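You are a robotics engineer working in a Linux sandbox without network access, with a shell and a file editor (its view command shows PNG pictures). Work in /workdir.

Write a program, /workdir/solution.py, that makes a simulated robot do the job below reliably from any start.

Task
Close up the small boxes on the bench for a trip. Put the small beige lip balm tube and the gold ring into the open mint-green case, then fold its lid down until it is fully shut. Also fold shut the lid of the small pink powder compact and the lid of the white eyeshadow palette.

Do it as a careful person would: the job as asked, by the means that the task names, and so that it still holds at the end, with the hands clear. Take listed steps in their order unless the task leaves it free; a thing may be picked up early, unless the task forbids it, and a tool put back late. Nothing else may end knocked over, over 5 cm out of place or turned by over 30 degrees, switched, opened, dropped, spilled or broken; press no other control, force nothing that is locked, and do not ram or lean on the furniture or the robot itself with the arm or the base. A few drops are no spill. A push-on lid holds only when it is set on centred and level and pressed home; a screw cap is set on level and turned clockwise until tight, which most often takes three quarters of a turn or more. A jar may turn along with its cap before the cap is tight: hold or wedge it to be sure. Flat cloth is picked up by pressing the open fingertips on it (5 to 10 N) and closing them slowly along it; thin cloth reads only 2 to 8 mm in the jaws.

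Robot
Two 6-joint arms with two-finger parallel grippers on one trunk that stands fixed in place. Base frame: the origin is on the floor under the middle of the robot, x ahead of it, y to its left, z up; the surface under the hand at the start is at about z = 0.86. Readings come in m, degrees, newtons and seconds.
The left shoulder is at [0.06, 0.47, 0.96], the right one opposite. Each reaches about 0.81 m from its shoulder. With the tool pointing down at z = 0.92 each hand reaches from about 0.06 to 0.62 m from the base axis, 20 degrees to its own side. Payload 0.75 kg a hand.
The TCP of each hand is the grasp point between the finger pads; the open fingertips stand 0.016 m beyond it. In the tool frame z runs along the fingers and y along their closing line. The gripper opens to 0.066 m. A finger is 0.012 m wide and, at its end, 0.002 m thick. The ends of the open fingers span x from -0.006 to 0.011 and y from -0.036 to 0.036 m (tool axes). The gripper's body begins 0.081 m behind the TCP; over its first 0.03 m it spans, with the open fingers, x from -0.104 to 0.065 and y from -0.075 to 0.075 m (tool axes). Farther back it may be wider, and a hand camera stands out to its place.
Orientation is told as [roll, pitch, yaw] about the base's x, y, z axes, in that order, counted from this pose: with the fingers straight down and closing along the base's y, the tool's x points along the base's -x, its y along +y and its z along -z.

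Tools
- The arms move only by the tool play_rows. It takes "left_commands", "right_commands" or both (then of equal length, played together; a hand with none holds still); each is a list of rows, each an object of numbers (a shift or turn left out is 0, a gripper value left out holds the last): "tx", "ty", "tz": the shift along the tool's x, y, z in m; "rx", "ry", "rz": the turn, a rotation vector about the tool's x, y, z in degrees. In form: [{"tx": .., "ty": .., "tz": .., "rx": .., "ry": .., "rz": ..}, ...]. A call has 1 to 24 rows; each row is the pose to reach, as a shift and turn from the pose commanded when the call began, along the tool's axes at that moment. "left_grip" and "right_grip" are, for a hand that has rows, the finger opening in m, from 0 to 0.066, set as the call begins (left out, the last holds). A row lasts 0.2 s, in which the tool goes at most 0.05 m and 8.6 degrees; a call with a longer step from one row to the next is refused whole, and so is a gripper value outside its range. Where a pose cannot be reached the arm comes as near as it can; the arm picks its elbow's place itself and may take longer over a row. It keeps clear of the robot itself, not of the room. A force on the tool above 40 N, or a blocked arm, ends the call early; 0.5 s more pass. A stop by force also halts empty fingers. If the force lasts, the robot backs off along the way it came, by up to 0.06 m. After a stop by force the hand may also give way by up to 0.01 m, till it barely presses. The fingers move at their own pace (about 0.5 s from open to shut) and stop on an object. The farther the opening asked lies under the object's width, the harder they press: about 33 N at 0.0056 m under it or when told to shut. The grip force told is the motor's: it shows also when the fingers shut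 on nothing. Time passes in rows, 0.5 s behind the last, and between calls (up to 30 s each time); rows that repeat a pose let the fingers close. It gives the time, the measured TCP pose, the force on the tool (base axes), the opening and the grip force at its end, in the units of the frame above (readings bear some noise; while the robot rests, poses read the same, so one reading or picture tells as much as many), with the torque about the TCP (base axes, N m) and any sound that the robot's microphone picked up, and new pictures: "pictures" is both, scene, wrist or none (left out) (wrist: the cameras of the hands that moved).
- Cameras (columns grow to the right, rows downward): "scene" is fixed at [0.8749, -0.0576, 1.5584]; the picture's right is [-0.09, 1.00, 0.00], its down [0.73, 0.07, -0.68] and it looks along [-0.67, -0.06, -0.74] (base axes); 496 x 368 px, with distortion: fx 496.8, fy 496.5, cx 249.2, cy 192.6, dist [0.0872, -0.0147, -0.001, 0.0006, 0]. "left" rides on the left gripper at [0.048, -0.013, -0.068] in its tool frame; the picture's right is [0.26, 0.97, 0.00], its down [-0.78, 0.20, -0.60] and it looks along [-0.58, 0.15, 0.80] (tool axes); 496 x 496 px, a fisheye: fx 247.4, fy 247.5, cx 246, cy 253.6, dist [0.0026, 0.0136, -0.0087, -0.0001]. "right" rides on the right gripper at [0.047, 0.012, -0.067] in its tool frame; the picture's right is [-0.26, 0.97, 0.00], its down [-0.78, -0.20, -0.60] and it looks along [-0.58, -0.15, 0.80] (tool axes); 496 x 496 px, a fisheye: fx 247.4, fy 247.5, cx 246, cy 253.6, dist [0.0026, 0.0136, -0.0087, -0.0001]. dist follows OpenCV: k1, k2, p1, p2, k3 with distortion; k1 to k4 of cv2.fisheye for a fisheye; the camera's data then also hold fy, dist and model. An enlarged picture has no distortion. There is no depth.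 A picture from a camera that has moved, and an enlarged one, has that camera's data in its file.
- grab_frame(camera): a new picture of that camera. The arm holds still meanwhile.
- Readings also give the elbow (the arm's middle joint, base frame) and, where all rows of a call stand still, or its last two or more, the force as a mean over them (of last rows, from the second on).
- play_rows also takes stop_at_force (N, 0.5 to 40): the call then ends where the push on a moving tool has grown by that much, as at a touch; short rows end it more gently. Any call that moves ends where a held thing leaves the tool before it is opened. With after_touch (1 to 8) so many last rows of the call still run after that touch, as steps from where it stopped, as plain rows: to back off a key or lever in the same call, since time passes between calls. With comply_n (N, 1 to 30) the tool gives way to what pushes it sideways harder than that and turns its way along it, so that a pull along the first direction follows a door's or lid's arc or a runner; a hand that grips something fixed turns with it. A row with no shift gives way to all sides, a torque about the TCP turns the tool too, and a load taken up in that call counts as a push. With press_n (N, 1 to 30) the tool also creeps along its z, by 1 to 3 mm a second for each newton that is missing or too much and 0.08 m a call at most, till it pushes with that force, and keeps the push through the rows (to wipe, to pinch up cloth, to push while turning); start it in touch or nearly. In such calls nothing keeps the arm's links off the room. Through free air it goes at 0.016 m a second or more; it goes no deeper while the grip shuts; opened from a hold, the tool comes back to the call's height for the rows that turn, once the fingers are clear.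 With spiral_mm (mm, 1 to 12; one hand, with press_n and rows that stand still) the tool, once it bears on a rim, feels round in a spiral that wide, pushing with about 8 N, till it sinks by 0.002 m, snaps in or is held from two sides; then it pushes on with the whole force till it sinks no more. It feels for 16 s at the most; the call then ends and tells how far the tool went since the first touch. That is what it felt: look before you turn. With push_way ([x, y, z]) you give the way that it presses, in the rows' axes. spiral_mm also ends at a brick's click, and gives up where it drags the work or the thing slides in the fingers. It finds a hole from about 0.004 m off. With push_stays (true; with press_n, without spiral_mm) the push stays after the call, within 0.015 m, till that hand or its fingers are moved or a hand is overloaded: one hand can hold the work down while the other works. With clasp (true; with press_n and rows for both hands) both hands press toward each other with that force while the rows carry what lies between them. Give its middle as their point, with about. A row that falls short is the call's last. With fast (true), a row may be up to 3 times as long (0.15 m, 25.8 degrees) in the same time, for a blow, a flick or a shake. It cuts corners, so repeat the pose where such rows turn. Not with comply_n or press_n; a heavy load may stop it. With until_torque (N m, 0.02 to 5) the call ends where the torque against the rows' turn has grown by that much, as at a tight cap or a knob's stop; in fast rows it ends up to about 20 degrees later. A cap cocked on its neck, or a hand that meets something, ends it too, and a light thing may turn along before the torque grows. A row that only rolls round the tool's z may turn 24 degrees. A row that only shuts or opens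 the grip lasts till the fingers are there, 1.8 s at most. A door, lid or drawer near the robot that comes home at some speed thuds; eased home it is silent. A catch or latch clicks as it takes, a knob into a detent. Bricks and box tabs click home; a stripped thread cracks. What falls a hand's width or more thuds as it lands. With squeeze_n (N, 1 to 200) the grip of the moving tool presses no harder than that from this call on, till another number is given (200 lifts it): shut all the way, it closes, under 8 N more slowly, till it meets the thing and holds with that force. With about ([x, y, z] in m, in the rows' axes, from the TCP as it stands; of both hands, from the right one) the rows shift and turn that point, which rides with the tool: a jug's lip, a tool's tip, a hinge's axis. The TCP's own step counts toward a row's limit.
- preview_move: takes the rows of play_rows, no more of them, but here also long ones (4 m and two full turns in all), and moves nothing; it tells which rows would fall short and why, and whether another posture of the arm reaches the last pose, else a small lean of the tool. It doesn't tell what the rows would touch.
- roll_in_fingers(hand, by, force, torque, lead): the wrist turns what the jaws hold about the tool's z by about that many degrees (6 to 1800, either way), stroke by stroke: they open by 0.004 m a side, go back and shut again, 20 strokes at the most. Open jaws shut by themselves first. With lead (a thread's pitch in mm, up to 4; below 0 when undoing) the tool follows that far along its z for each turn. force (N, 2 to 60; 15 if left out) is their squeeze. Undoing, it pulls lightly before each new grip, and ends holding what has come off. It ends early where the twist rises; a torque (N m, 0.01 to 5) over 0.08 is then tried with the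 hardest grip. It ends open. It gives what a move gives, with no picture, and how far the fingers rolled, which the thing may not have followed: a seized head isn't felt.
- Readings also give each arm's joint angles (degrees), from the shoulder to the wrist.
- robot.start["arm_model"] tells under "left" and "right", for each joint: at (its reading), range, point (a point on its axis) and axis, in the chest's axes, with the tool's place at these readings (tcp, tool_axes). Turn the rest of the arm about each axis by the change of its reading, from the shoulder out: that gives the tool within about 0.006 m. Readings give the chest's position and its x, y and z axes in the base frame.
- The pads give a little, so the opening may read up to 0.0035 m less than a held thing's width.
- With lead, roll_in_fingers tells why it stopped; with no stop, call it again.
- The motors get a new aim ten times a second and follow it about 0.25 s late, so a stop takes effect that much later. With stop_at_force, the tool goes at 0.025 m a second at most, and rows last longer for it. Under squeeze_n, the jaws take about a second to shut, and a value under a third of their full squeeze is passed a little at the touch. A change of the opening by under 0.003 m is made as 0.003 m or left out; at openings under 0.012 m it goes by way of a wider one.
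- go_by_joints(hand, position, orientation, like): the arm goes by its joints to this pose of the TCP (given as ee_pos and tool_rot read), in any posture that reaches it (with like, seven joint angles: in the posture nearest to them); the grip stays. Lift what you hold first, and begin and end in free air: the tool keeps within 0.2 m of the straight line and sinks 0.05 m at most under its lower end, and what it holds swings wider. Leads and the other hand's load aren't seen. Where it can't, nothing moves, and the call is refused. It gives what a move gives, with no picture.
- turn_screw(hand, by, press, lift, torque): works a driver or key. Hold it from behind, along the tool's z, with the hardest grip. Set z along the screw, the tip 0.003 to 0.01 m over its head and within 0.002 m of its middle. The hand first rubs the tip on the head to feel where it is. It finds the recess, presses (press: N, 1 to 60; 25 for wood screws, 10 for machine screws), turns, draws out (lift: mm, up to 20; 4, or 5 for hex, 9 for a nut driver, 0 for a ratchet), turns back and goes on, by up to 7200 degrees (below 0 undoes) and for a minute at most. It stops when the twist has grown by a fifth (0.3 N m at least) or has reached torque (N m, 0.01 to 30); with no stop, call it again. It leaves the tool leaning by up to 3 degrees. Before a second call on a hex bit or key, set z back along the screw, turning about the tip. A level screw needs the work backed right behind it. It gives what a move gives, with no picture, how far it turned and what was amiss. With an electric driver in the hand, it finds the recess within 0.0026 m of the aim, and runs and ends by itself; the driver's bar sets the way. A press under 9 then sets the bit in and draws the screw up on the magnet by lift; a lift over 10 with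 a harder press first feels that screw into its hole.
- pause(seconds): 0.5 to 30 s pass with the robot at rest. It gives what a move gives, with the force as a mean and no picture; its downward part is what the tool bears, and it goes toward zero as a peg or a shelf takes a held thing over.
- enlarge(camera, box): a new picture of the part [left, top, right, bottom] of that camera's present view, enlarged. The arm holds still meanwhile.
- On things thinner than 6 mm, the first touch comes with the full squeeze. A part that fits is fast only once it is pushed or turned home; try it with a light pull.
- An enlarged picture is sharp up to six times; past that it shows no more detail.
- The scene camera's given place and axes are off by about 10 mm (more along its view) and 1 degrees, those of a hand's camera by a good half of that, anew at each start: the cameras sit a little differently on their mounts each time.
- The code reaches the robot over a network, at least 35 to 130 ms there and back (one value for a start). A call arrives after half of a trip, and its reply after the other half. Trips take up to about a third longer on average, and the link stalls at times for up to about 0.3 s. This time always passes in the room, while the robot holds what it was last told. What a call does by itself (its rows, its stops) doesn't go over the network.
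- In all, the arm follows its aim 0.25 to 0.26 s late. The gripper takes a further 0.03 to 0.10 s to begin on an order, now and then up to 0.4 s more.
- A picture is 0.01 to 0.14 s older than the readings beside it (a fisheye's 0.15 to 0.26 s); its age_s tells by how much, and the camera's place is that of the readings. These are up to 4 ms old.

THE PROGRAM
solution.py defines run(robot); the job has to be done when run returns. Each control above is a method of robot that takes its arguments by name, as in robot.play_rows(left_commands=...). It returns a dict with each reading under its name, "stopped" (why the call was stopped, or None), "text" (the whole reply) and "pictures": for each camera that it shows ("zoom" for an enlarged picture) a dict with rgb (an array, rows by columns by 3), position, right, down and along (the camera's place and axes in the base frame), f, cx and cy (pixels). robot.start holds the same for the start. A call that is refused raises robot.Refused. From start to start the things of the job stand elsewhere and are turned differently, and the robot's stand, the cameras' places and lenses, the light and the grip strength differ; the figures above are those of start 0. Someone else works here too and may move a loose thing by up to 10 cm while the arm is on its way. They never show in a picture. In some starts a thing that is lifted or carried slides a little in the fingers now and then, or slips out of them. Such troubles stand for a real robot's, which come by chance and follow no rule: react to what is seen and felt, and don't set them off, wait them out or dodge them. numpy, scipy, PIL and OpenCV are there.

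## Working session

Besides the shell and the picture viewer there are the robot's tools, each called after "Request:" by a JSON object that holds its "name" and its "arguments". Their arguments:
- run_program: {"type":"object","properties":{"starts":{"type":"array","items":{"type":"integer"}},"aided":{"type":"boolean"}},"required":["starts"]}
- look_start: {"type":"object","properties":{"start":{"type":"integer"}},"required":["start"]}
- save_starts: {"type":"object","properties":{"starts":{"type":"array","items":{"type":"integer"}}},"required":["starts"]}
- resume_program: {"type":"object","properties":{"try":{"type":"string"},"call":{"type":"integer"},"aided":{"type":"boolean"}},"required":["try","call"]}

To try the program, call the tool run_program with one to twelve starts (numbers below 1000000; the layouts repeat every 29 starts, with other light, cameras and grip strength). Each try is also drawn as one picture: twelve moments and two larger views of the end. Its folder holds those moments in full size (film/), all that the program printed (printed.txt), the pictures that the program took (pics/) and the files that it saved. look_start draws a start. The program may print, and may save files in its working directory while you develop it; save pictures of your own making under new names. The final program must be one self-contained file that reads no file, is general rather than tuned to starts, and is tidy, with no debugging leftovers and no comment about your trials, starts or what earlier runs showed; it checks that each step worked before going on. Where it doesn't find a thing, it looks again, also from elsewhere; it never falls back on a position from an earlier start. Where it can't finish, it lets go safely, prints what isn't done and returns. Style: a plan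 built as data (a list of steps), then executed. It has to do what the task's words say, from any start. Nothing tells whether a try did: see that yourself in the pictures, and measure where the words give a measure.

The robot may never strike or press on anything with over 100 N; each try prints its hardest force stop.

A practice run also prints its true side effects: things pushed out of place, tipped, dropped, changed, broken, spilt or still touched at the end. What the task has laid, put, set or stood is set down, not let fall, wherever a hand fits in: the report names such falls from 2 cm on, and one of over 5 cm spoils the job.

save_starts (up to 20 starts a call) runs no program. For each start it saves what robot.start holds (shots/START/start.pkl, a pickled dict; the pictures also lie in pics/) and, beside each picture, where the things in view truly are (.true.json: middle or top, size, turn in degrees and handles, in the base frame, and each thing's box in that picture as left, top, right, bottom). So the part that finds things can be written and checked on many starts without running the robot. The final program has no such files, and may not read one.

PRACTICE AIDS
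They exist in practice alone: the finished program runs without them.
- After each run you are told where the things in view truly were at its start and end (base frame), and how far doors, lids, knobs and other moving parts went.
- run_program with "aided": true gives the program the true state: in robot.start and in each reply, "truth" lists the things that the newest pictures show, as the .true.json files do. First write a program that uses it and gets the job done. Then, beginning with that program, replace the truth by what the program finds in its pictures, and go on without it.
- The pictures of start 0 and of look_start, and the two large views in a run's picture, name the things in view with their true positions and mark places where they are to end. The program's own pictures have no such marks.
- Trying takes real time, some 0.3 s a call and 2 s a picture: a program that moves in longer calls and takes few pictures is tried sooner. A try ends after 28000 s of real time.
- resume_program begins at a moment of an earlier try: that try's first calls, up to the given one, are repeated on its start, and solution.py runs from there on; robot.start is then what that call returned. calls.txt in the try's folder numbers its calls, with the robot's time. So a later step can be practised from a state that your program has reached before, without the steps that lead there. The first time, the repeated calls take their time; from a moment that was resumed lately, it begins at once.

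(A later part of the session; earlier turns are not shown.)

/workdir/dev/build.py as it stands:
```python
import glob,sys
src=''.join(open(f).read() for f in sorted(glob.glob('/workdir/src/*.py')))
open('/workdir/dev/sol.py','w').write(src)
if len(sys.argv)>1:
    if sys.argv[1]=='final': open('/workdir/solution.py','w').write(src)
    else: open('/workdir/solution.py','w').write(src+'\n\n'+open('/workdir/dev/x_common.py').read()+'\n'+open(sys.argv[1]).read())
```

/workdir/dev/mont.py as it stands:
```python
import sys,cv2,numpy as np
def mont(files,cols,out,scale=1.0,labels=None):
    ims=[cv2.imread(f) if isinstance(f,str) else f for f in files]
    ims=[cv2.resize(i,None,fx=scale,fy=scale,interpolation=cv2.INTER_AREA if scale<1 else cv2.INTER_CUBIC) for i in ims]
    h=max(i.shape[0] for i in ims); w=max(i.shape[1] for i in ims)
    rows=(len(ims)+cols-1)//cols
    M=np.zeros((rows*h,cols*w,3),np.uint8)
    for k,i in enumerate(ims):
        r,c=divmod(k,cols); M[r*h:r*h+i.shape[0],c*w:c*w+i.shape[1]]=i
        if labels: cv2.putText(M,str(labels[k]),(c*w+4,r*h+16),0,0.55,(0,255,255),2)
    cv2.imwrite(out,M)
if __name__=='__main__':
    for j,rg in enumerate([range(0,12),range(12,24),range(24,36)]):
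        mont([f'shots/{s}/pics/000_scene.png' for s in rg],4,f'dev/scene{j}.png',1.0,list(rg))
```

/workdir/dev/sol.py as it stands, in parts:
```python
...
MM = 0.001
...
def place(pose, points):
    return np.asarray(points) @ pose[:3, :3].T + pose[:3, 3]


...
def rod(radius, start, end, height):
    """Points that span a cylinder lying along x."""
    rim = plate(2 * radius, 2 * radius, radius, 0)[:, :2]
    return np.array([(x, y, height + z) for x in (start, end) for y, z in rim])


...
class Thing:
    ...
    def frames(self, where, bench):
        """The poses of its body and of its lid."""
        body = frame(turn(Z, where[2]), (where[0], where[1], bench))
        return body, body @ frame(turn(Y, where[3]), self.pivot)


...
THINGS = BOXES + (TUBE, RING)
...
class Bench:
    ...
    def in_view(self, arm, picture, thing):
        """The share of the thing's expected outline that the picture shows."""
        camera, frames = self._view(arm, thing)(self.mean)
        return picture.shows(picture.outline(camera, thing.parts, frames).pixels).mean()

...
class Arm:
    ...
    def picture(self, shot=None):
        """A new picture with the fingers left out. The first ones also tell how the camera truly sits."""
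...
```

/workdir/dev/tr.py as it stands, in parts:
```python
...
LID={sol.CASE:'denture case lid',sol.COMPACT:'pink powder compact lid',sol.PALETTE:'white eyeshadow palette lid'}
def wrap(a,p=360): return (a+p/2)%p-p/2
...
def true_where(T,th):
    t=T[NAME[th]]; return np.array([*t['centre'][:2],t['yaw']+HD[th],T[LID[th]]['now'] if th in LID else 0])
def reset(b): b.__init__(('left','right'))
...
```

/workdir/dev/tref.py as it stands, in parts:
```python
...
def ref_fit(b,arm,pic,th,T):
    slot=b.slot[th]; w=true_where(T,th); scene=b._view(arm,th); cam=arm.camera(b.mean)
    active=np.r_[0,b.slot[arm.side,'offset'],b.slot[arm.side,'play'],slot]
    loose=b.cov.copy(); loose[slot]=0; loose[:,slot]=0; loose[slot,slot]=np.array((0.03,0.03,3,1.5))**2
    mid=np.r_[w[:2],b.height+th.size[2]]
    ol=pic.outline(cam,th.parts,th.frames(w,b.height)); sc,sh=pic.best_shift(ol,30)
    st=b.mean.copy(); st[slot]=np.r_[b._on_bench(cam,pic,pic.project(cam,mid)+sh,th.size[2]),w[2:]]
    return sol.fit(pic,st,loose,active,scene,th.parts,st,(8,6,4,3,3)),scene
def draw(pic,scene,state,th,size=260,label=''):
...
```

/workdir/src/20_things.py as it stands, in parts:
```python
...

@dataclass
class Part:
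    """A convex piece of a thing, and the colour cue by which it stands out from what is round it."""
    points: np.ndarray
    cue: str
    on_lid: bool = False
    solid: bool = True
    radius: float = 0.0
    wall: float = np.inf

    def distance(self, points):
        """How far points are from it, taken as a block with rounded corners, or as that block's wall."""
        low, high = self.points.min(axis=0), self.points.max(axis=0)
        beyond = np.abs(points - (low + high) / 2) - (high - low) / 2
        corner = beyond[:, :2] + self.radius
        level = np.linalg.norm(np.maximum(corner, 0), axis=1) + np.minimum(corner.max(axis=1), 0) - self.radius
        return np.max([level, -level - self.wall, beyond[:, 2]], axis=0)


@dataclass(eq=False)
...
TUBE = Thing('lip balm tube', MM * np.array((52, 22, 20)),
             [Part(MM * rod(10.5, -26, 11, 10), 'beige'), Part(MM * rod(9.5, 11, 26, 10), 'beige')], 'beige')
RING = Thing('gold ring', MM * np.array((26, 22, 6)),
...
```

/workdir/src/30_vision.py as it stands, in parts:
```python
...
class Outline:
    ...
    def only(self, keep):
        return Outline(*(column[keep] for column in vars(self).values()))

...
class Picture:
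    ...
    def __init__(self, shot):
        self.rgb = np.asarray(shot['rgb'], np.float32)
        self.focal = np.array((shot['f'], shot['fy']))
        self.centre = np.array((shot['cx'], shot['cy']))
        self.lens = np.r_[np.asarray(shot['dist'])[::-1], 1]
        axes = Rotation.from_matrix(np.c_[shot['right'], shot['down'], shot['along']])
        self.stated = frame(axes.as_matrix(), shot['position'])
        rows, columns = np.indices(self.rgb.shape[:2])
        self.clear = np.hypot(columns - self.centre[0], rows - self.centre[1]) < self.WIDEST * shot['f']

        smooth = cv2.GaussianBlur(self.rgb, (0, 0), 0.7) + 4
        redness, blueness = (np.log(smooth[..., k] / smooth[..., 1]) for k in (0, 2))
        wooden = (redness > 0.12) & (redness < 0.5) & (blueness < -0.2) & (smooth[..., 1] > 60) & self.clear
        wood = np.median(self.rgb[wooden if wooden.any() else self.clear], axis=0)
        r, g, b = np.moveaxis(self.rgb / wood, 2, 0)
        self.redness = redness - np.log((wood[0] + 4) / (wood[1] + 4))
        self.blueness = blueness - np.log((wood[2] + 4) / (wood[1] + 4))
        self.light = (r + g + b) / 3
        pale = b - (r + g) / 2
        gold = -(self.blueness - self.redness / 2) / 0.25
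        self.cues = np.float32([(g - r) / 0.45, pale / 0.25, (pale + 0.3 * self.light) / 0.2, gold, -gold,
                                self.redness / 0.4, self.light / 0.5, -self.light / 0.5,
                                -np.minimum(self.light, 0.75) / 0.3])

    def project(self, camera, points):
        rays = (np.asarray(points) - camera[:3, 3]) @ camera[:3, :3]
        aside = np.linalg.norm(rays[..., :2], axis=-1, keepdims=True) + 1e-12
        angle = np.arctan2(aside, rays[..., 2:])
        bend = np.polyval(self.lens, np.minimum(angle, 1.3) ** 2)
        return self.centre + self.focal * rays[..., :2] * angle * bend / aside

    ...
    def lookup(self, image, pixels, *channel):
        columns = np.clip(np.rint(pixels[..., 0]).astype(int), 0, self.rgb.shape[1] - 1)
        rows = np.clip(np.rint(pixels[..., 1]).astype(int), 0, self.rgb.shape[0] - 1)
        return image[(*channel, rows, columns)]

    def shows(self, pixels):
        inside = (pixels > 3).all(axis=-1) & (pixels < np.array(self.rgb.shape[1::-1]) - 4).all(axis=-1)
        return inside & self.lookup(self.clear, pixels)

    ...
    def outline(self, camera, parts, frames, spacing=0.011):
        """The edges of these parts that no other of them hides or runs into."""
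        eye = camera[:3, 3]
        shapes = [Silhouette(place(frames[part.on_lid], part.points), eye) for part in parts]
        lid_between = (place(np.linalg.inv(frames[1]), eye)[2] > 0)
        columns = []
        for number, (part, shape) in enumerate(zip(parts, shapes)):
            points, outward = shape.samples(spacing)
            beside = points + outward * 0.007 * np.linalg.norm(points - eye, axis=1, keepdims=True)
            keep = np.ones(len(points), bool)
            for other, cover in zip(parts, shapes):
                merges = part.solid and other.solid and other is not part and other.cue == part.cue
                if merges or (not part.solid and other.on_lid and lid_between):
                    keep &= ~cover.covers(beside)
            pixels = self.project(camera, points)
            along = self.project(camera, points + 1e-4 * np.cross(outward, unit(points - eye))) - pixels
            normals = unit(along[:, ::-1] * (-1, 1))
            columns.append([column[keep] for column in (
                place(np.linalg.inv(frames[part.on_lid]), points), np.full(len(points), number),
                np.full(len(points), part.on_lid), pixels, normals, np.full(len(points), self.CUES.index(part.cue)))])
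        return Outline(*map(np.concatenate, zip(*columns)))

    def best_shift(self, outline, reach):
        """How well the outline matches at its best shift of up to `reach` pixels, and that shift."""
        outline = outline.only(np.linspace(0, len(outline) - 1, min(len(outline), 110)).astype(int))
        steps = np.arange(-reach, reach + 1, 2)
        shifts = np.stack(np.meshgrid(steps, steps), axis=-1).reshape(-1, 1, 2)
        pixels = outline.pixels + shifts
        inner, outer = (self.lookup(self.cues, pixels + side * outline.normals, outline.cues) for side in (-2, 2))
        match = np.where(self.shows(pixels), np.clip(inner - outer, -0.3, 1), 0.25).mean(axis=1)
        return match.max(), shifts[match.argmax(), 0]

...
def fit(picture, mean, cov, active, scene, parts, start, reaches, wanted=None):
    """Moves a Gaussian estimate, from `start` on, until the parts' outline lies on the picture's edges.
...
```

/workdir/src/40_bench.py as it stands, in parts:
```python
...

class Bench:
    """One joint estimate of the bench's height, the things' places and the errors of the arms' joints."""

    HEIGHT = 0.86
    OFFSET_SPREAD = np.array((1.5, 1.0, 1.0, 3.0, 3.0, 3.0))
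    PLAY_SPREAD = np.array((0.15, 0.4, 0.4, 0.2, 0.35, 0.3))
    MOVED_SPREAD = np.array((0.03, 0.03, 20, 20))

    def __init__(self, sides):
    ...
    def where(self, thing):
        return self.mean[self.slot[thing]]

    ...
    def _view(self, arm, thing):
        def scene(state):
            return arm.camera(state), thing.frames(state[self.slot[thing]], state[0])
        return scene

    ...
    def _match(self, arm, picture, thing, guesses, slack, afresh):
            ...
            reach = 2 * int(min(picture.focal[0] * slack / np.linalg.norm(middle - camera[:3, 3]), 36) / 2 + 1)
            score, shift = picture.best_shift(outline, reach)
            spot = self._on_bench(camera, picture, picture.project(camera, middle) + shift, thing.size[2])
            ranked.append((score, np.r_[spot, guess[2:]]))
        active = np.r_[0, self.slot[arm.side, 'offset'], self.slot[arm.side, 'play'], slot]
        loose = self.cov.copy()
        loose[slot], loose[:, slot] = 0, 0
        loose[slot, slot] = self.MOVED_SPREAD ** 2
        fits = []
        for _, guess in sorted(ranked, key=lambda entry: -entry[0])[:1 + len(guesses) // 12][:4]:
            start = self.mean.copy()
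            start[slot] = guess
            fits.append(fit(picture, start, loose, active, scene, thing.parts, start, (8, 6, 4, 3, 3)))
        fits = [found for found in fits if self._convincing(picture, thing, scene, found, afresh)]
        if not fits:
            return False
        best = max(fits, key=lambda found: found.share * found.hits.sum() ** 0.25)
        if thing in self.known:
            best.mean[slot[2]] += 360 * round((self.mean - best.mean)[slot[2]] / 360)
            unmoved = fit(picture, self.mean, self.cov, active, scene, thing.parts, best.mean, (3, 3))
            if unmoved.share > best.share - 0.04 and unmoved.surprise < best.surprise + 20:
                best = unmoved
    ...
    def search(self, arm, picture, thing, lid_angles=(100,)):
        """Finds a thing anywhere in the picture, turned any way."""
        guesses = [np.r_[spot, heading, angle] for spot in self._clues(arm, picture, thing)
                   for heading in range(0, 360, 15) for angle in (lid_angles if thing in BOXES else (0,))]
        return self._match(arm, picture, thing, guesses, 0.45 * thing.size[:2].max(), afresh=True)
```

View /workdir/dev/m.png

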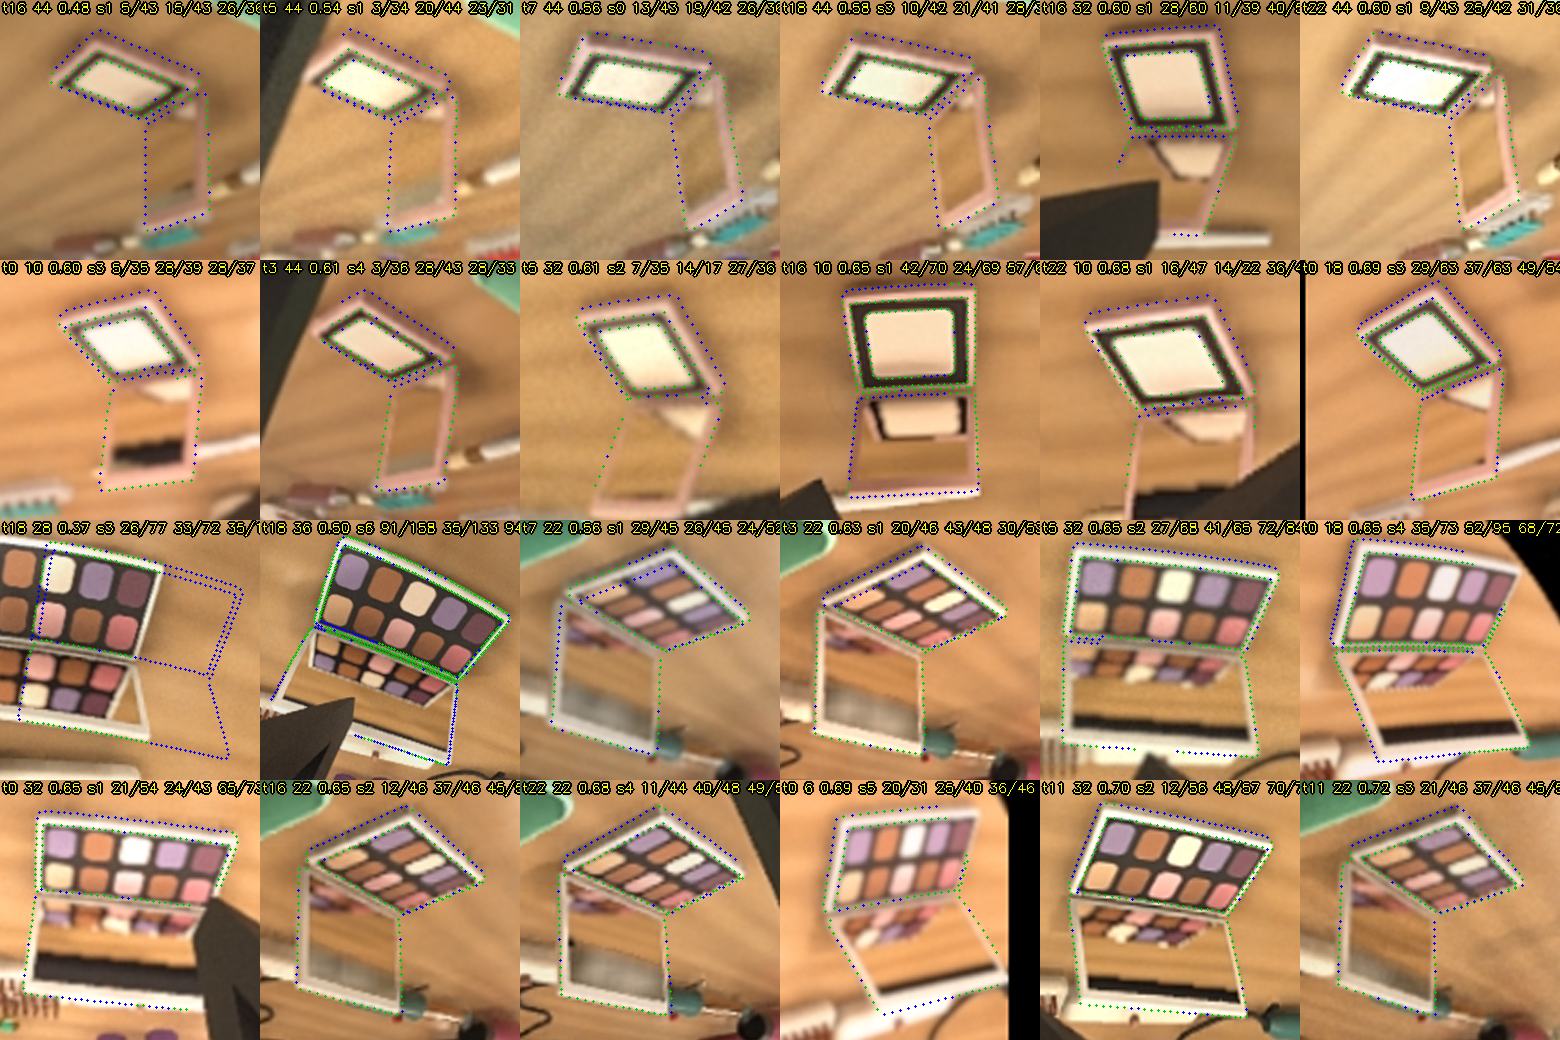

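```bash
cd /workdir && cat > dev/tc.py <<'EOF'
"""cue variants: share at reference fit"""
import sys; sys.path.insert(0,'dev')
from tref import *
import glob
V={
 'cur':lambda p:None,
 'log':lambda p:dict(pale=p.blueness/0.2,beige=p.blueness/0.2,green=-p.redness/0.35),
 'log2':lambda p:dict(pale=(p.blueness+0.1*np.log(p.light+.02))/0.22,beige=(p.blueness+0.15*np.log(p.light+.02))/0.22,green=-p.redness/0.35),
 'log3':lambda p:dict(pale=(p.blueness-0.3*p.redness+0.15*np.log(p.light+.02))/0.25,beige=(p.blueness-0.5*p.redness+0.25*np.log(p.light+.02))/0.3,green=(-p.redness+0.1*np.log(p.light+.02))/0.35),
}
res={}
for run in sys.argv[1:]:
    for k,b,arm,shot,T in frames(run):
        reset(b); pic=arm.picture(shot); c0=pic.cues.copy()
        for th in sol.THINGS[:4]:
            keep=b.mean.copy(); b.mean[b.slot[th]]=true_where(T,th); vis=b.in_view(arm,pic,th); b.mean=keep
            if vis<0.8: continue
            for n,v in V.items():
                pic.cues=c0.copy()
                for cn,im in (v(pic) or {}).items(): pic.cues[pic.CUES.index(cn)]=im
                f,scene=ref_fit(b,arm,pic,th,T); res.setdefault((th.name,n),[]).append((f.share,f.hits[0]/max(f.seen[0],1),f.hits[1]/max(f.seen[1],1),f.surprise,f.mean[0]-.86))
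for k,v in res.items():
    v=np.array(v); print(k[0][:8],k[1].ljust(5),len(v),'share',np.percentile(v[:,0],(5,25,50)).round(2),'body',np.percentile(v[:,1],(5,25,50)).round(2),'lid',np.percentile(v[:,2],(5,25,50)).round(2),'surp',np.median(v[:,3]).round(1),'h',(1000*v[:,4].mean()).round(2))
EOF
export OMP_NUM_THREADS=1 OPENBLAS_NUM_THREADS=1; time python3 dev/tc.py runs/007_start*
```

```text
pink pow cur   46 share [0.56 0.69 0.79] body [0.12 0.46 0.62] lid [0.35 0.6  0.72] surp 1.3 h -0.22
pink pow log   46 share [0.63 0.78 0.82] body [0.49 0.77 0.84] lid [0.33 0.51 0.62] surp 1.4 h 0.09
pink pow log2  46 share [0.6  0.76 0.82] body [0.35 0.68 0.81] lid [0.4  0.56 0.73] surp 1.2 h -0.03
pink pow log3  46 share [0.55 0.74 0.8 ] body [0.21 0.56 0.78] lid [0.36 0.56 0.73] surp 1.2 h -0.08
white ey cur   34 share [0.54 0.69 0.8 ] body [0.26 0.46 0.57] lid [0.52 0.78 0.84] surp 1.9 h -0.23
white ey log   34 share [0.62 0.69 0.82] body [0.43 0.6  0.8 ] lid [0.48 0.58 0.73] surp 2.0 h 0.15
white ey log2  34 share [0.62 0.74 0.84] body [0.43 0.61 0.78] lid [0.54 0.68 0.79] surp 2.0 h -0.0
white ey log3  34 share [0.62 0.73 0.83] body [0.48 0.65 0.75] lid [0.5  0.68 0.79] surp 2.1 h -0.05
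lip balm cur   46 share [0.65 0.7  0.75] body [0.63 0.71 0.78] lid [0.49 0.58 0.78] surp 0.3 h -0.05
lip balm log   46 share [0.53 0.66 0.72] body [0.52 0.66 0.76] lid [0.39 0.52 0.7 ] surp 0.4 h 0.17
lip balm log2  46 share [0.58 0.66 0.72] body [0.54 0.66 0.74] lid [0.5  0.58 0.72] surp 0.4 h 0.11
lip balm log3  46 share [0.62 0.67 0.73] body [0.55 0.71 0.76] lid [0.42 0.5  0.68] surp 0.4 h 0.12
mint-gre cur   38 share [0.79 0.82 0.87] body [0.71 0.82 0.86] lid [0.78 0.84 0.88] surp 1.2 h -0.23
mint-gre log   38 share [0.61 0.72 0.77] body [0.55 0.68 0.75] lid [0.64 0.73 0.8 ] surp 1.1 h -0.23
mint-gre log2  38 share [0.61 0.72 0.77] body [0.55 0.68 0.75] lid [0.64 0.73 0.8 ] surp 1.1 h -0.23
mint-gre log3  38 share [0.68 0.76 0.83] body [0.6  0.74 0.82] lid [0.67 0.79 0.84] surp 1.1 h -0.21
real	0m32.940s
user	0m32.703s
sys	0m0.166s
```

```bash
cd /workdir && cat > dev/tref2.py <<'EOF'
import sys; sys.path.insert(0,'dev')
from tref import *
from mont import mont
ims=[]
for spec in sys.argv[1:]:
    run,kk,t=spec.split(':'); th=sol.THINGS[int(t)]
    for k,b,arm,shot,T in frames(glob.glob(f'runs/*{run}')[0]):
        if k!=int(kk): continue
        reset(b); pic=arm.picture(shot); f,scene=ref_fit(b,arm,pic,th,T)
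        ims.append(draw(pic,scene,f.mean,th,400,label=f'{spec} {f.share:.2f} s{f.surprise:.0f} '+' '.join(f'{h}/{s}' for h,s in zip(f.hits,f.seen))))
mont(ims,4,'dev/m.png')
EOF
python3 dev/tref2.py 007_start{0,3,5,16}:22:3 007_start{7,11,18,22}:22:3 007_start{0,18}:18:0 007_start{18,11}:36:2
```

```text
(no output)
```

View /workdir/dev/m.png

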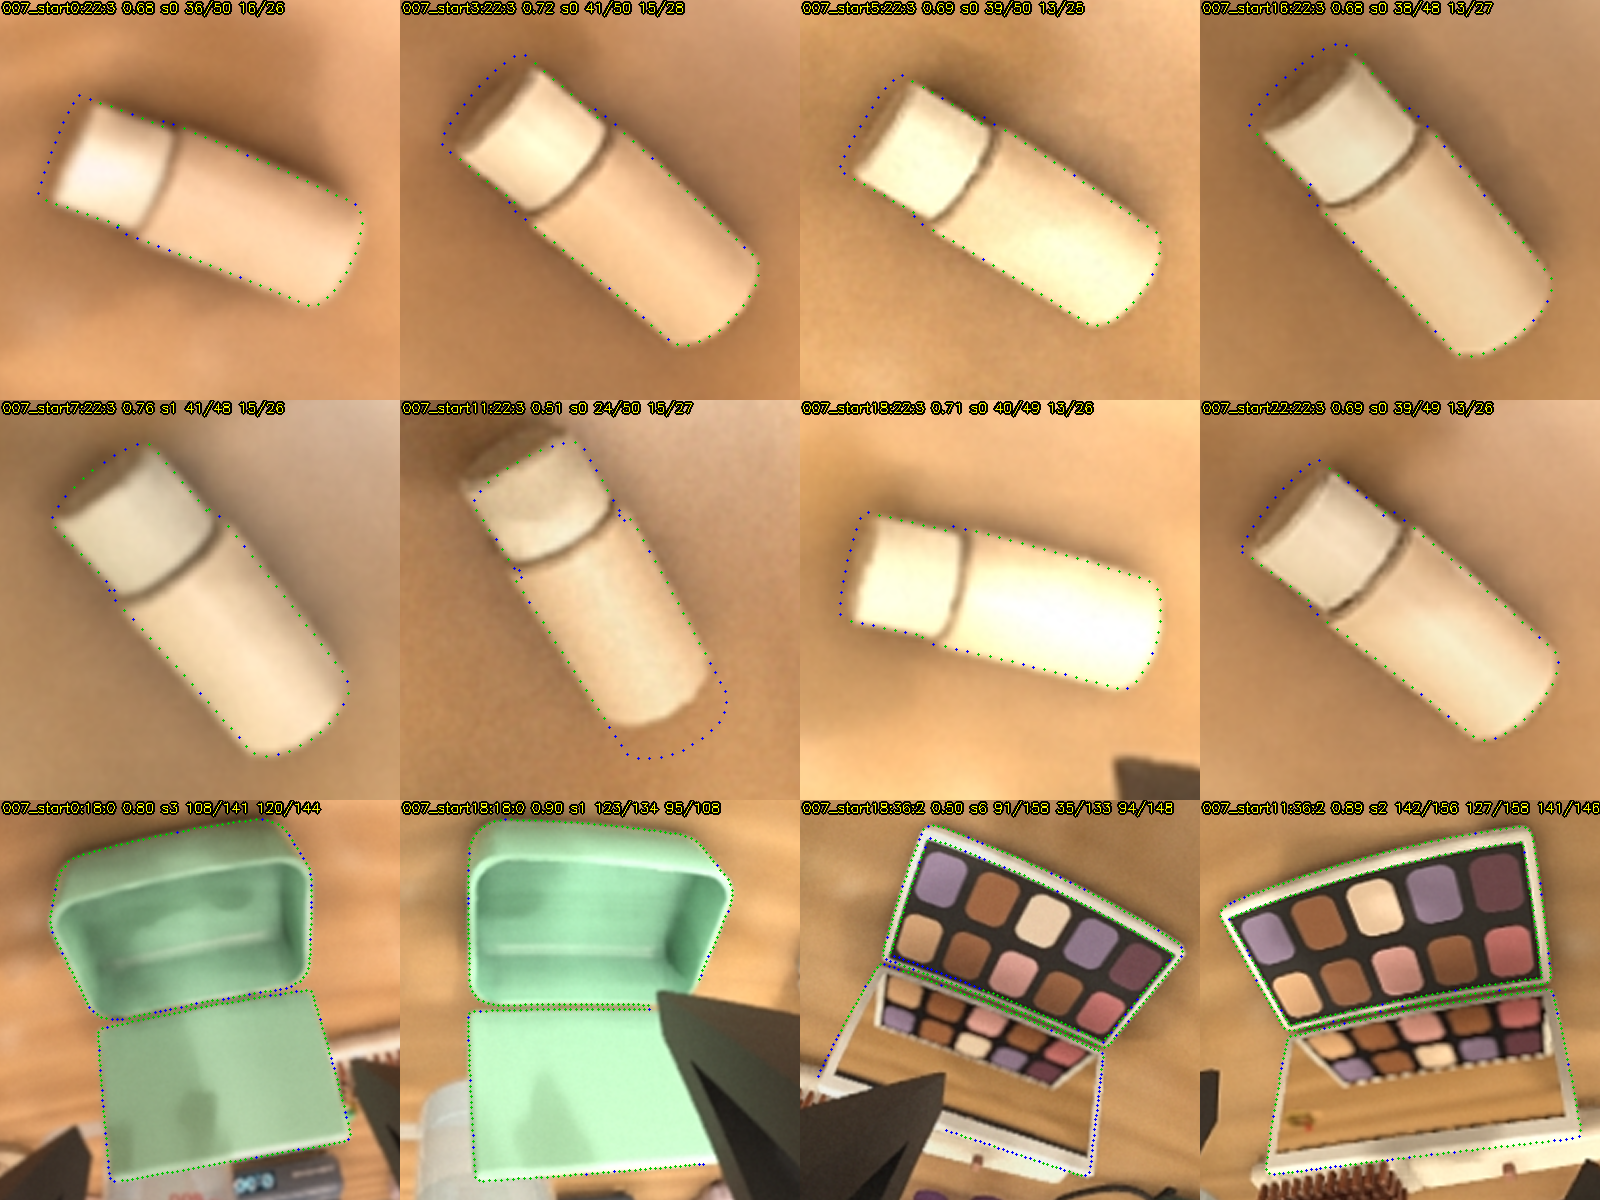

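```bash
cd /workdir && python3 - <<'EOF'
p='src/20_things.py'; s=open(p).read()
s=s.replace('''    wall: float = np.inf

''','''    wall: float = np.inf
    shaded_end: int = 0

    def lit_edge(self, points, eye):
        """Outline points moved, on an end face that is in sight and in shade, to that face's upper rim."""
        end = (self.points[:, 0] * self.shaded_end).max()
        on_face = (points[:, 0] * self.shaded_end > end - 1e-6) & (eye[0] * self.shaded_end > end)
        across = 2 * self.points[:, 1:].mean(axis=0) - points[:, 1:]
        return np.where(on_face[:, None], np.c_[points[:, 0], across], points)

''',1)
s=s.replace('''[Part(MM * rod(10.5, -26, 11, 10), 'beige'), Part(MM * rod(9.5, 11, 26, 10), 'beige')], 'beige')''','''[Part(MM * rod(10.5, -26, 11, 10), 'beige', shaded_end=-1),
              Part(MM * rod(9.5, 11, 26, 10), 'beige', shaded_end=1)], 'beige')''')
open(p,'w').write(s)
p='src/30_vision.py'; s=open(p).read()
s=s.replace('''            pixels = self.project(camera, points)
            along =''','''            into_part = np.linalg.inv(frames[part.on_lid])
            own = part.lit_edge(place(into_part, points), place(into_part, eye))
            points = place(frames[part.on_lid], own)
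            pixels = self.project(camera, points)
            along =''')
s=s.replace('''                place(np.linalg.inv(frames[part.on_lid]), points), np.full(len(points), number),
                np.full(len(points), part.on_lid), pixels, normals, np.full(len(points), self.CUES.index(part.cue)))])''','''                own, np.full(len(own), number), np.full(len(own), part.on_lid), pixels, normals,
                np.full(len(own), self.CUES.index(part.cue)))])''')
s=s.replace('''        pale = b - (r + g) / 2
''','''        pale = (self.blueness + 0.1 * np.log(self.light + 0.02)) / 0.22
        beige = (b - (r + g) / 2 + 0.3 * self.light) / 0.2
''')
s=s.replace('''[(g - r) / 0.45, pale / 0.25, (pale + 0.3 * self.light) / 0.2, gold, -gold,
                                self.redness / 0.4, self.light / 0.5, -self.light / 0.5,
                                -np.minimum(self.light, 0.75) / 0.3])''','''[(g - r) / 0.45, pale, beige, gold, -gold, self.redness / 0.4,
                                self.light / 0.5, -self.light / 0.5, -np.minimum(self.light, 0.75) / 0.3])''')
s=s.replace('''        outline = outline.only(np.linspace''','''        length = len(outline)
        outline = outline.only(np.linspace''')
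s=s.replace('''        match = np.where(self.shows(pixels), np.clip(inner - outer, -0.3, 1), 0.25).mean(axis=1)
''','''        match = length * (self.shows(pixels) * (np.clip(inner - outer, -0.3, 1) - 0.2)).mean(axis=1)
''')
s=s.replace("< 1.1)","< HIT)").replace("@dataclass\nclass Fit:","HIT = 1.5\n\n\n@dataclass\nclass Fit:")
open(p,'w').write(s)
p='src/40_bench.py'; s=open(p).read()
s=s.replace('''        fits = []
        for _, guess in sorted(ranked, key=lambda entry: -entry[0])[:1 + len(guesses) // 12][:4]:
            start = self.mean.copy()
            start[slot] = guess
            fits.append(fit(picture, start, loose, active, scene, thing.parts, start, (8, 6, 4, 3, 3)))
''','''        distinct, fits = [], []
        for _, guess in sorted(ranked, key=lambda entry: -entry[0]):
            if len(distinct) < 6 and not any(alike(guess, other, slack) for other in distinct):
                distinct.append(guess)
        for guess in distinct:
            start = self.mean.copy()
            start[slot] = guess
            fits.append(fit(picture, start, loose, active, scene, thing.parts, start, (10, 8, 6, 4, 3, 3)))
        self.dbg = fits
''')
s=s.replace('''class Bench:''','''def alike(where, other, slack):
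    """Whether two places of a thing are much the same."""
    apart = where - other
    return np.linalg.norm(apart[:2]) < slack and np.cos(np.radians(apart[2])) > 0.8 and abs(apart[3]) < 15


class Bench:''')
open(p,'w').write(s)
EOF
python3 dev/build.py
cat > dev/th.py <<'EOF'
"""dump all fitted hypotheses"""
import sys; sys.path.insert(0,'dev')
from tref import *
out=[]
for run in sys.argv[2:]:
    for k,b,arm,shot,T in frames(run):
        reset(b); pic=arm.picture(shot)
        for i,th in enumerate(sol.THINGS):
            reset(b); w=true_where(T,th); b.mean[b.slot[th]]=w; vis=b.in_view(arm,pic,th); reset(b); b.dbg=[]; t0=time.time()
            b.search(arm,pic,th); H=[]; scene=b._view(arm,th)
            for f in b.dbg:
                if not np.isfinite(f.surprise): continue
                e=f.mean[b.slot[th]]-w; good=np.linalg.norm(e[:2])<0.045 and abs(wrap(e[2],180 if th is sol.TUBE else 360))<(25 if th is sol.RING else 12) and (th not in LID or abs(e[3])<10)
                cam,fr=scene(f.mean); pts={3:[(x,0,14) for x in(-20,-12,-4,4,19)],4:[(12.8,0,3),(0,0,3),(0,9.3,3),(0,-9.3,3),(-9.3,0,3)]}.get(i,[(0,0,10)])
                px=pic.project(cam,sol.place(fr[0],np.array(pts)*1e-3)); col=np.array([pic.lookup(im,px) for im in(pic.redness,pic.blueness,pic.light)])
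                H.append(dict(good=good,e=e,hits=f.hits,seen=f.seen,exp=f.expected,s=f.surprise,col=col,d=np.linalg.norm(cam[:3,3]-fr[0][:3,3]),im=draw(pic,scene,f.mean,th,200,f'{run[13:]} {k} {f.share:.2f}')))
            out.append(dict(run=run,k=k,i=i,vis=vis,H=H,t=time.time()-t0))
pickle.dump(out,open(sys.argv[1],'wb'))
EOF
cat > dev/th2.py <<'EOF'
import pickle,numpy as np,sys; sys.path.insert(0,'dev')
np.set_printoptions(linewidth=220,suppress=True,precision=2)
D=pickle.load(open('/tmp/h1.pkl','rb'))+pickle.load(open('/tmp/h2.pkl','rb'))
ev=lambda h:2*h['hits'].sum()-h['seen'].sum()
sh=lambda h:h['hits'].sum()/h['seen'].sum()
if __name__=='__main__':
  for i in range(5):
    R=[d for d in D if d['i']==i]; V=[d for d in R if d['vis']>0.85]
    best=[max(d['H'],key=ev) for d in R if d['H']]
    print(i,'visible',len(V),'right among hyps',sum(any(h['good'] for h in d['H']) for d in V),'right best',sum(max(d['H'],key=ev)['good'] for d in V if d['H']),'t',np.mean([d['t'] for d in R]).round(2))
    print('  good share',np.sort([sh(h) for h in best if h['good']]))
    print('  bad share ',np.sort([sh(h) for h in best if not h['good']])[-25:])
EOF
export OMP_NUM_THREADS=1 OPENBLAS_NUM_THREADS=1; (python3 dev/th.py /tmp/h1.pkl runs/007_start{0,3,5,7} & python3 dev/th.py /tmp/h2.pkl runs/007_start{11,16,18,22}; wait); python3 dev/th2.py
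```

```text
0 visible 36 right among hyps 35 right best 34 t 0.8
  good share [0.73 0.75 0.78 0.78 0.79 0.79 0.8  0.82 0.82 0.82 0.82 0.83 0.83 0.84 0.84 0.84 0.84 0.84 0.85 0.85 0.85 0.86 0.86 0.86 0.86 0.87 0.87 0.87 0.87 0.87 0.88 0.88 0.88 0.88 0.88 0.88 0.88 0.89 0.89 0.89 0.89 0.89 0.89
 0.89 0.89 0.9  0.9  0.91 0.91 0.92 0.92 0.92 0.92 0.93 0.93 0.94 0.94 0.95 0.95 0.96]
  bad share  [0.19 0.21 0.29 0.34 0.35 0.35 0.43 0.52 0.59 0.63 0.69 0.71 0.75 0.77 0.82 0.88 0.89]
1 visible 43 right among hyps 33 right best 32 t 1.57
  good share [0.68 0.74 0.77 0.78 0.79 0.8  0.8  0.8  0.82 0.82 0.83 0.83 0.83 0.84 0.84 0.84 0.85 0.85 0.85 0.85 0.85 0.86 0.86 0.86 0.86 0.87 0.88 0.88 0.88 0.89 0.91 0.91 0.91 0.91 0.92 0.92 0.93 0.93 0.94 0.95]
  bad share  [0.57 0.57 0.58 0.59 0.59 0.59 0.6  0.61 0.62 0.62 0.63 0.66 0.66 0.68 0.68 0.7  0.71 0.71 0.72 0.74 0.75 0.77 0.79 0.79 0.81]
2 visible 32 right among hyps 28 right best 27 t 0.87
  good share [0.45 0.53 0.55 0.59 0.62 0.68 0.68 0.7  0.72 0.72 0.76 0.78 0.78 0.79 0.8  0.8  0.8  0.82 0.83 0.83 0.83 0.85 0.85 0.86 0.86 0.87 0.87 0.88 0.88 0.89 0.89 0.89 0.9  0.9  0.9  0.91 0.91 0.92 0.92 0.93 0.98]
  bad share  [0.25 0.43 0.46 0.5  0.52 0.55 0.58 0.61 0.66 0.67 0.67 0.74 0.75 0.76 0.79 0.85 0.87 0.87 0.93]
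3 visible 46 right among hyps 45 right best 44 t 0.99
  good share [0.71 0.71 0.72 0.74 0.78 0.78 0.79 0.8  0.8  0.8  0.8  0.8  0.8  0.81 0.81 0.82 0.82 0.82 0.83 0.83 0.83 0.84 0.84 0.84 0.84 0.85 0.85 0.85 0.86 0.86 0.86 0.86 0.87 0.88 0.88 0.88 0.88 0.89 0.89 0.89 0.89 0.9  0.9
 0.91 0.92 0.94 0.94 0.94]
  bad share  [0.56 0.57 0.57 0.58 0.6  0.61 0.62 0.62 0.62 0.64 0.64 0.66 0.66 0.68 0.68 0.69 0.69 0.7  0.72 0.73 0.74 0.76 0.79 0.81 0.88]
4 visible 45 right among hyps 45 right best 34 t 0.53
  good share [0.57 0.62 0.62 0.65 0.66 0.66 0.68 0.68 0.69 0.7  0.71 0.71 0.72 0.73 0.73 0.73 0.73 0.76 0.76 0.79 0.79 0.8  0.8  0.81 0.82 0.83 0.86 0.86 0.86 0.87 0.87 0.88 0.89 0.89 0.89 0.91 0.93 0.96 0.96]
  bad share  [0.55 0.57 0.57 0.58 0.58 0.62 0.62 0.69 0.7  0.71 0.71 0.72 0.74 0.74 0.78 0.79 0.79 0.81 0.81 0.82 0.83 0.84 0.88 0.89 0.95]
```

```bash
cd /workdir && cat > dev/th3.py <<'EOF'
from th2 import *
from mont import mont
ims=[]
for i in range(4):
    R=[d for d in D if d['i']==i and d['H']]
    bad=[(max(d['H'],key=ev),d) for d in R]; bad=sorted([(h,d) for h,d in bad if not h['good']],key=lambda e:-sh(e[0]))[:8]
    for h,d in bad: ims.append(h['im']); print(i,d['run'][13:],d['k'],'vis %.2f'%d['vis'],h['hits'],h['seen'],h['exp'],'s%.0f d%.2f'%(h['s'],h['d']),h['e'],[(ev(g),round(sh(g),2)) for g in d['H'] if g['good']][:1],ev(h))
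mont(ims,8,'dev/m.png')
EOF
python3 dev/th3.py
```

```text
0 t3 6 vis 0.41 [42  0] [47  0] [75 43] s0 d0.38 [ -0.    -0.   179.12   0.  ] [(np.int64(37), np.float64(0.89))] 37
0 t16 6 vis 0.32 [38  0] [43  0] [59 35] s0 d0.46 [  0.02  -0.   178.24   0.  ] [(np.int64(20), np.float64(0.73))] 33
0 t18 6 vis 0.44 [31  0] [38  0] [68 49] s0 d0.41 [  0.01   0.01 181.24   0.  ] [(np.int64(-6), np.float64(0.45))] 24
0 t5 14 vis 0.24 [24  0] [31  0] [74 74] s0 d0.32 [ 0.02  0.01 85.11  0.  ] [(np.int64(-3), np.float64(0.45))] 17
0 t0 40 vis 0.95 [87 12] [98 34] [98 82] s0 d0.26 [  0.    -0.   177.07   0.65] [] 66
0 t5 18 vis 0.94 [121  41] [134  94] [134 112] s1 d0.23 [  0.    -0.   179.11   5.15] [(np.int64(-113), np.float64(0.31))] 96
0 t0 36 vis 0.27 [18 15] [29 19] [59 99] s1 d0.30 [  0.06  -0.01 142.42  -2.51] [] 18
0 t7 14 vis 0.28 [31  2] [50  2] [88 56] s0 d0.31 [  0.01  -0.01 176.42  -0.97] [(np.int64(10), np.float64(0.6))] 14
1 t11 6 vis 0.91 [48 22 52 37] [61 43 53 39] [61 63 53 39] s2 d0.35 [ 0.    0.    0.81 19.09] [] 122
1 t5 6 vis 1.00 [57 36 46 39] [63 65 55 41] [63 65 55 41] s2 d0.35 [ 0.    0.   -0.75 18.32] [] 132
1 t16 10 vis 1.00 [59 40 57 39] [70 72 61 45] [70 72 61 45] s1 d0.31 [-0.    0.   -3.31 12.21] [] 142
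1 t7 40 vis 0.04 [41 57 38  0] [45 64 40 28] [103 104  92  68] s2 d0.21 [-0.01  0.37  0.32  4.62] [] 95
1 t16 40 vis 0.31 [36 51 31  0] [40 60 34 23] [99 99 88 65] s1 d0.22 [-0.01  0.37 -1.73  6.65] [] 79
1 t22 18 vis 0.36 [27  0 20 12] [33  0 26 21] [48 46 40 30] s3 d0.38 [ 0.01  0.44 -3.37  0.  ] [] 38
1 t22 28 vis 0.13 [30 30 37 13] [47 38 40 28] [62 58 54 40] s4 d0.35 [ -0.04   0.43  -0.22 -13.68] [] 67
1 t22 44 vis 1.00 [72  0 67  2] [75  0 68 55] [116 113 103  77] s0 d0.19 [-0.01  0.37 89.78  0.  ] [] 84
2 t7 40 vis 0.34 [43  0 39] [47  0 41] [155 156 144] s0 d0.21 [-0.03 -0.03 90.13  0.  ] [(np.int64(-72), np.float64(0.33))] 76
2 t22 44 vis 0.37 [30 45  0] [36 50  0] [ 98 158   0] s2 d0.24 [  0.07   0.01 176.88   4.24] [(np.int64(-66), np.float64(0.38))] 64
2 t22 32 vis 0.74 [44 27 59] [54 35 61] [58 62 77] s1 d0.37 [-0.   -0.   -1.43 12.14] [] 110
2 t16 40 vis 0.32 [34  0 30] [40  0 35] [146 147 136] s0 d0.23 [-0.02 -0.03 88.17  0.  ] [] 53
2 t7 10 vis 0.36 [22 16  4] [26 23  4] [56 47 33] s0 d0.45 [  0.01   0.02 175.46  -1.74] [(np.int64(31), np.float64(0.78))] 31
2 t3 10 vis 0.28 [20 15  0] [25 17  4] [57 50 33] s1 d0.42 [  0.01   0.02 179.08 -17.78] [(np.int64(20), np.float64(0.74))] 24
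2 t0 32 vis 0.86 [38 27 63] [54 44 73] [59 63 79] s0 d0.37 [ 0.   -0.   -2.87 10.9 ] [] 85
2 t7 44 vis 0.35 [18 33  0] [24 45  0] [ 78 174   0] s3 d0.22 [  0.05   0.01 178.2    2.19] [(np.int64(-26), np.float64(0.44))] 33
3 t3 28 vis 0.00 [19  9] [21 11] [21 11] s1 d0.42 [  0.28   0.28 360.54   0.  ] [] 24
3 t0 32 vis 1.00 [24 11] [29 14] [29 14] s7 d0.32 [  0.04   0.29 178.94   0.  ] [(np.int64(14), np.float64(0.69))] 27
3 t18 28 vis 0.00 [21  9] [25 13] [25 13] s1 d0.36 [  0.24   0.28 376.72   0.  ] [] 22
3 t7 28 vis 0.00 [15  7] [19 10] [19 10] s1 d0.47 [  0.28   0.34 371.66   0.  ] [] 15
3 t5 18 vis 0.00 [15  2] [21  2] [29 14] s0 d0.31 [ 0.09  0.23 84.92  0.  ] [] 11
3 t16 28 vis 0.21 [16  8] [22 11] [22 11] s0 d0.42 [  0.26   0.28 183.11   0.  ] [] 15
3 t22 36 vis 0.00 [29 17] [41 23] [41 23] s0 d0.22 [  0.09   0.23 270.78   0.  ] [] 28
3 t5 36 vis 0.00 [34 13] [45 22] [45 22] s1 d0.21 [ 0.07  0.24 94.79  0.  ] [] 27
```

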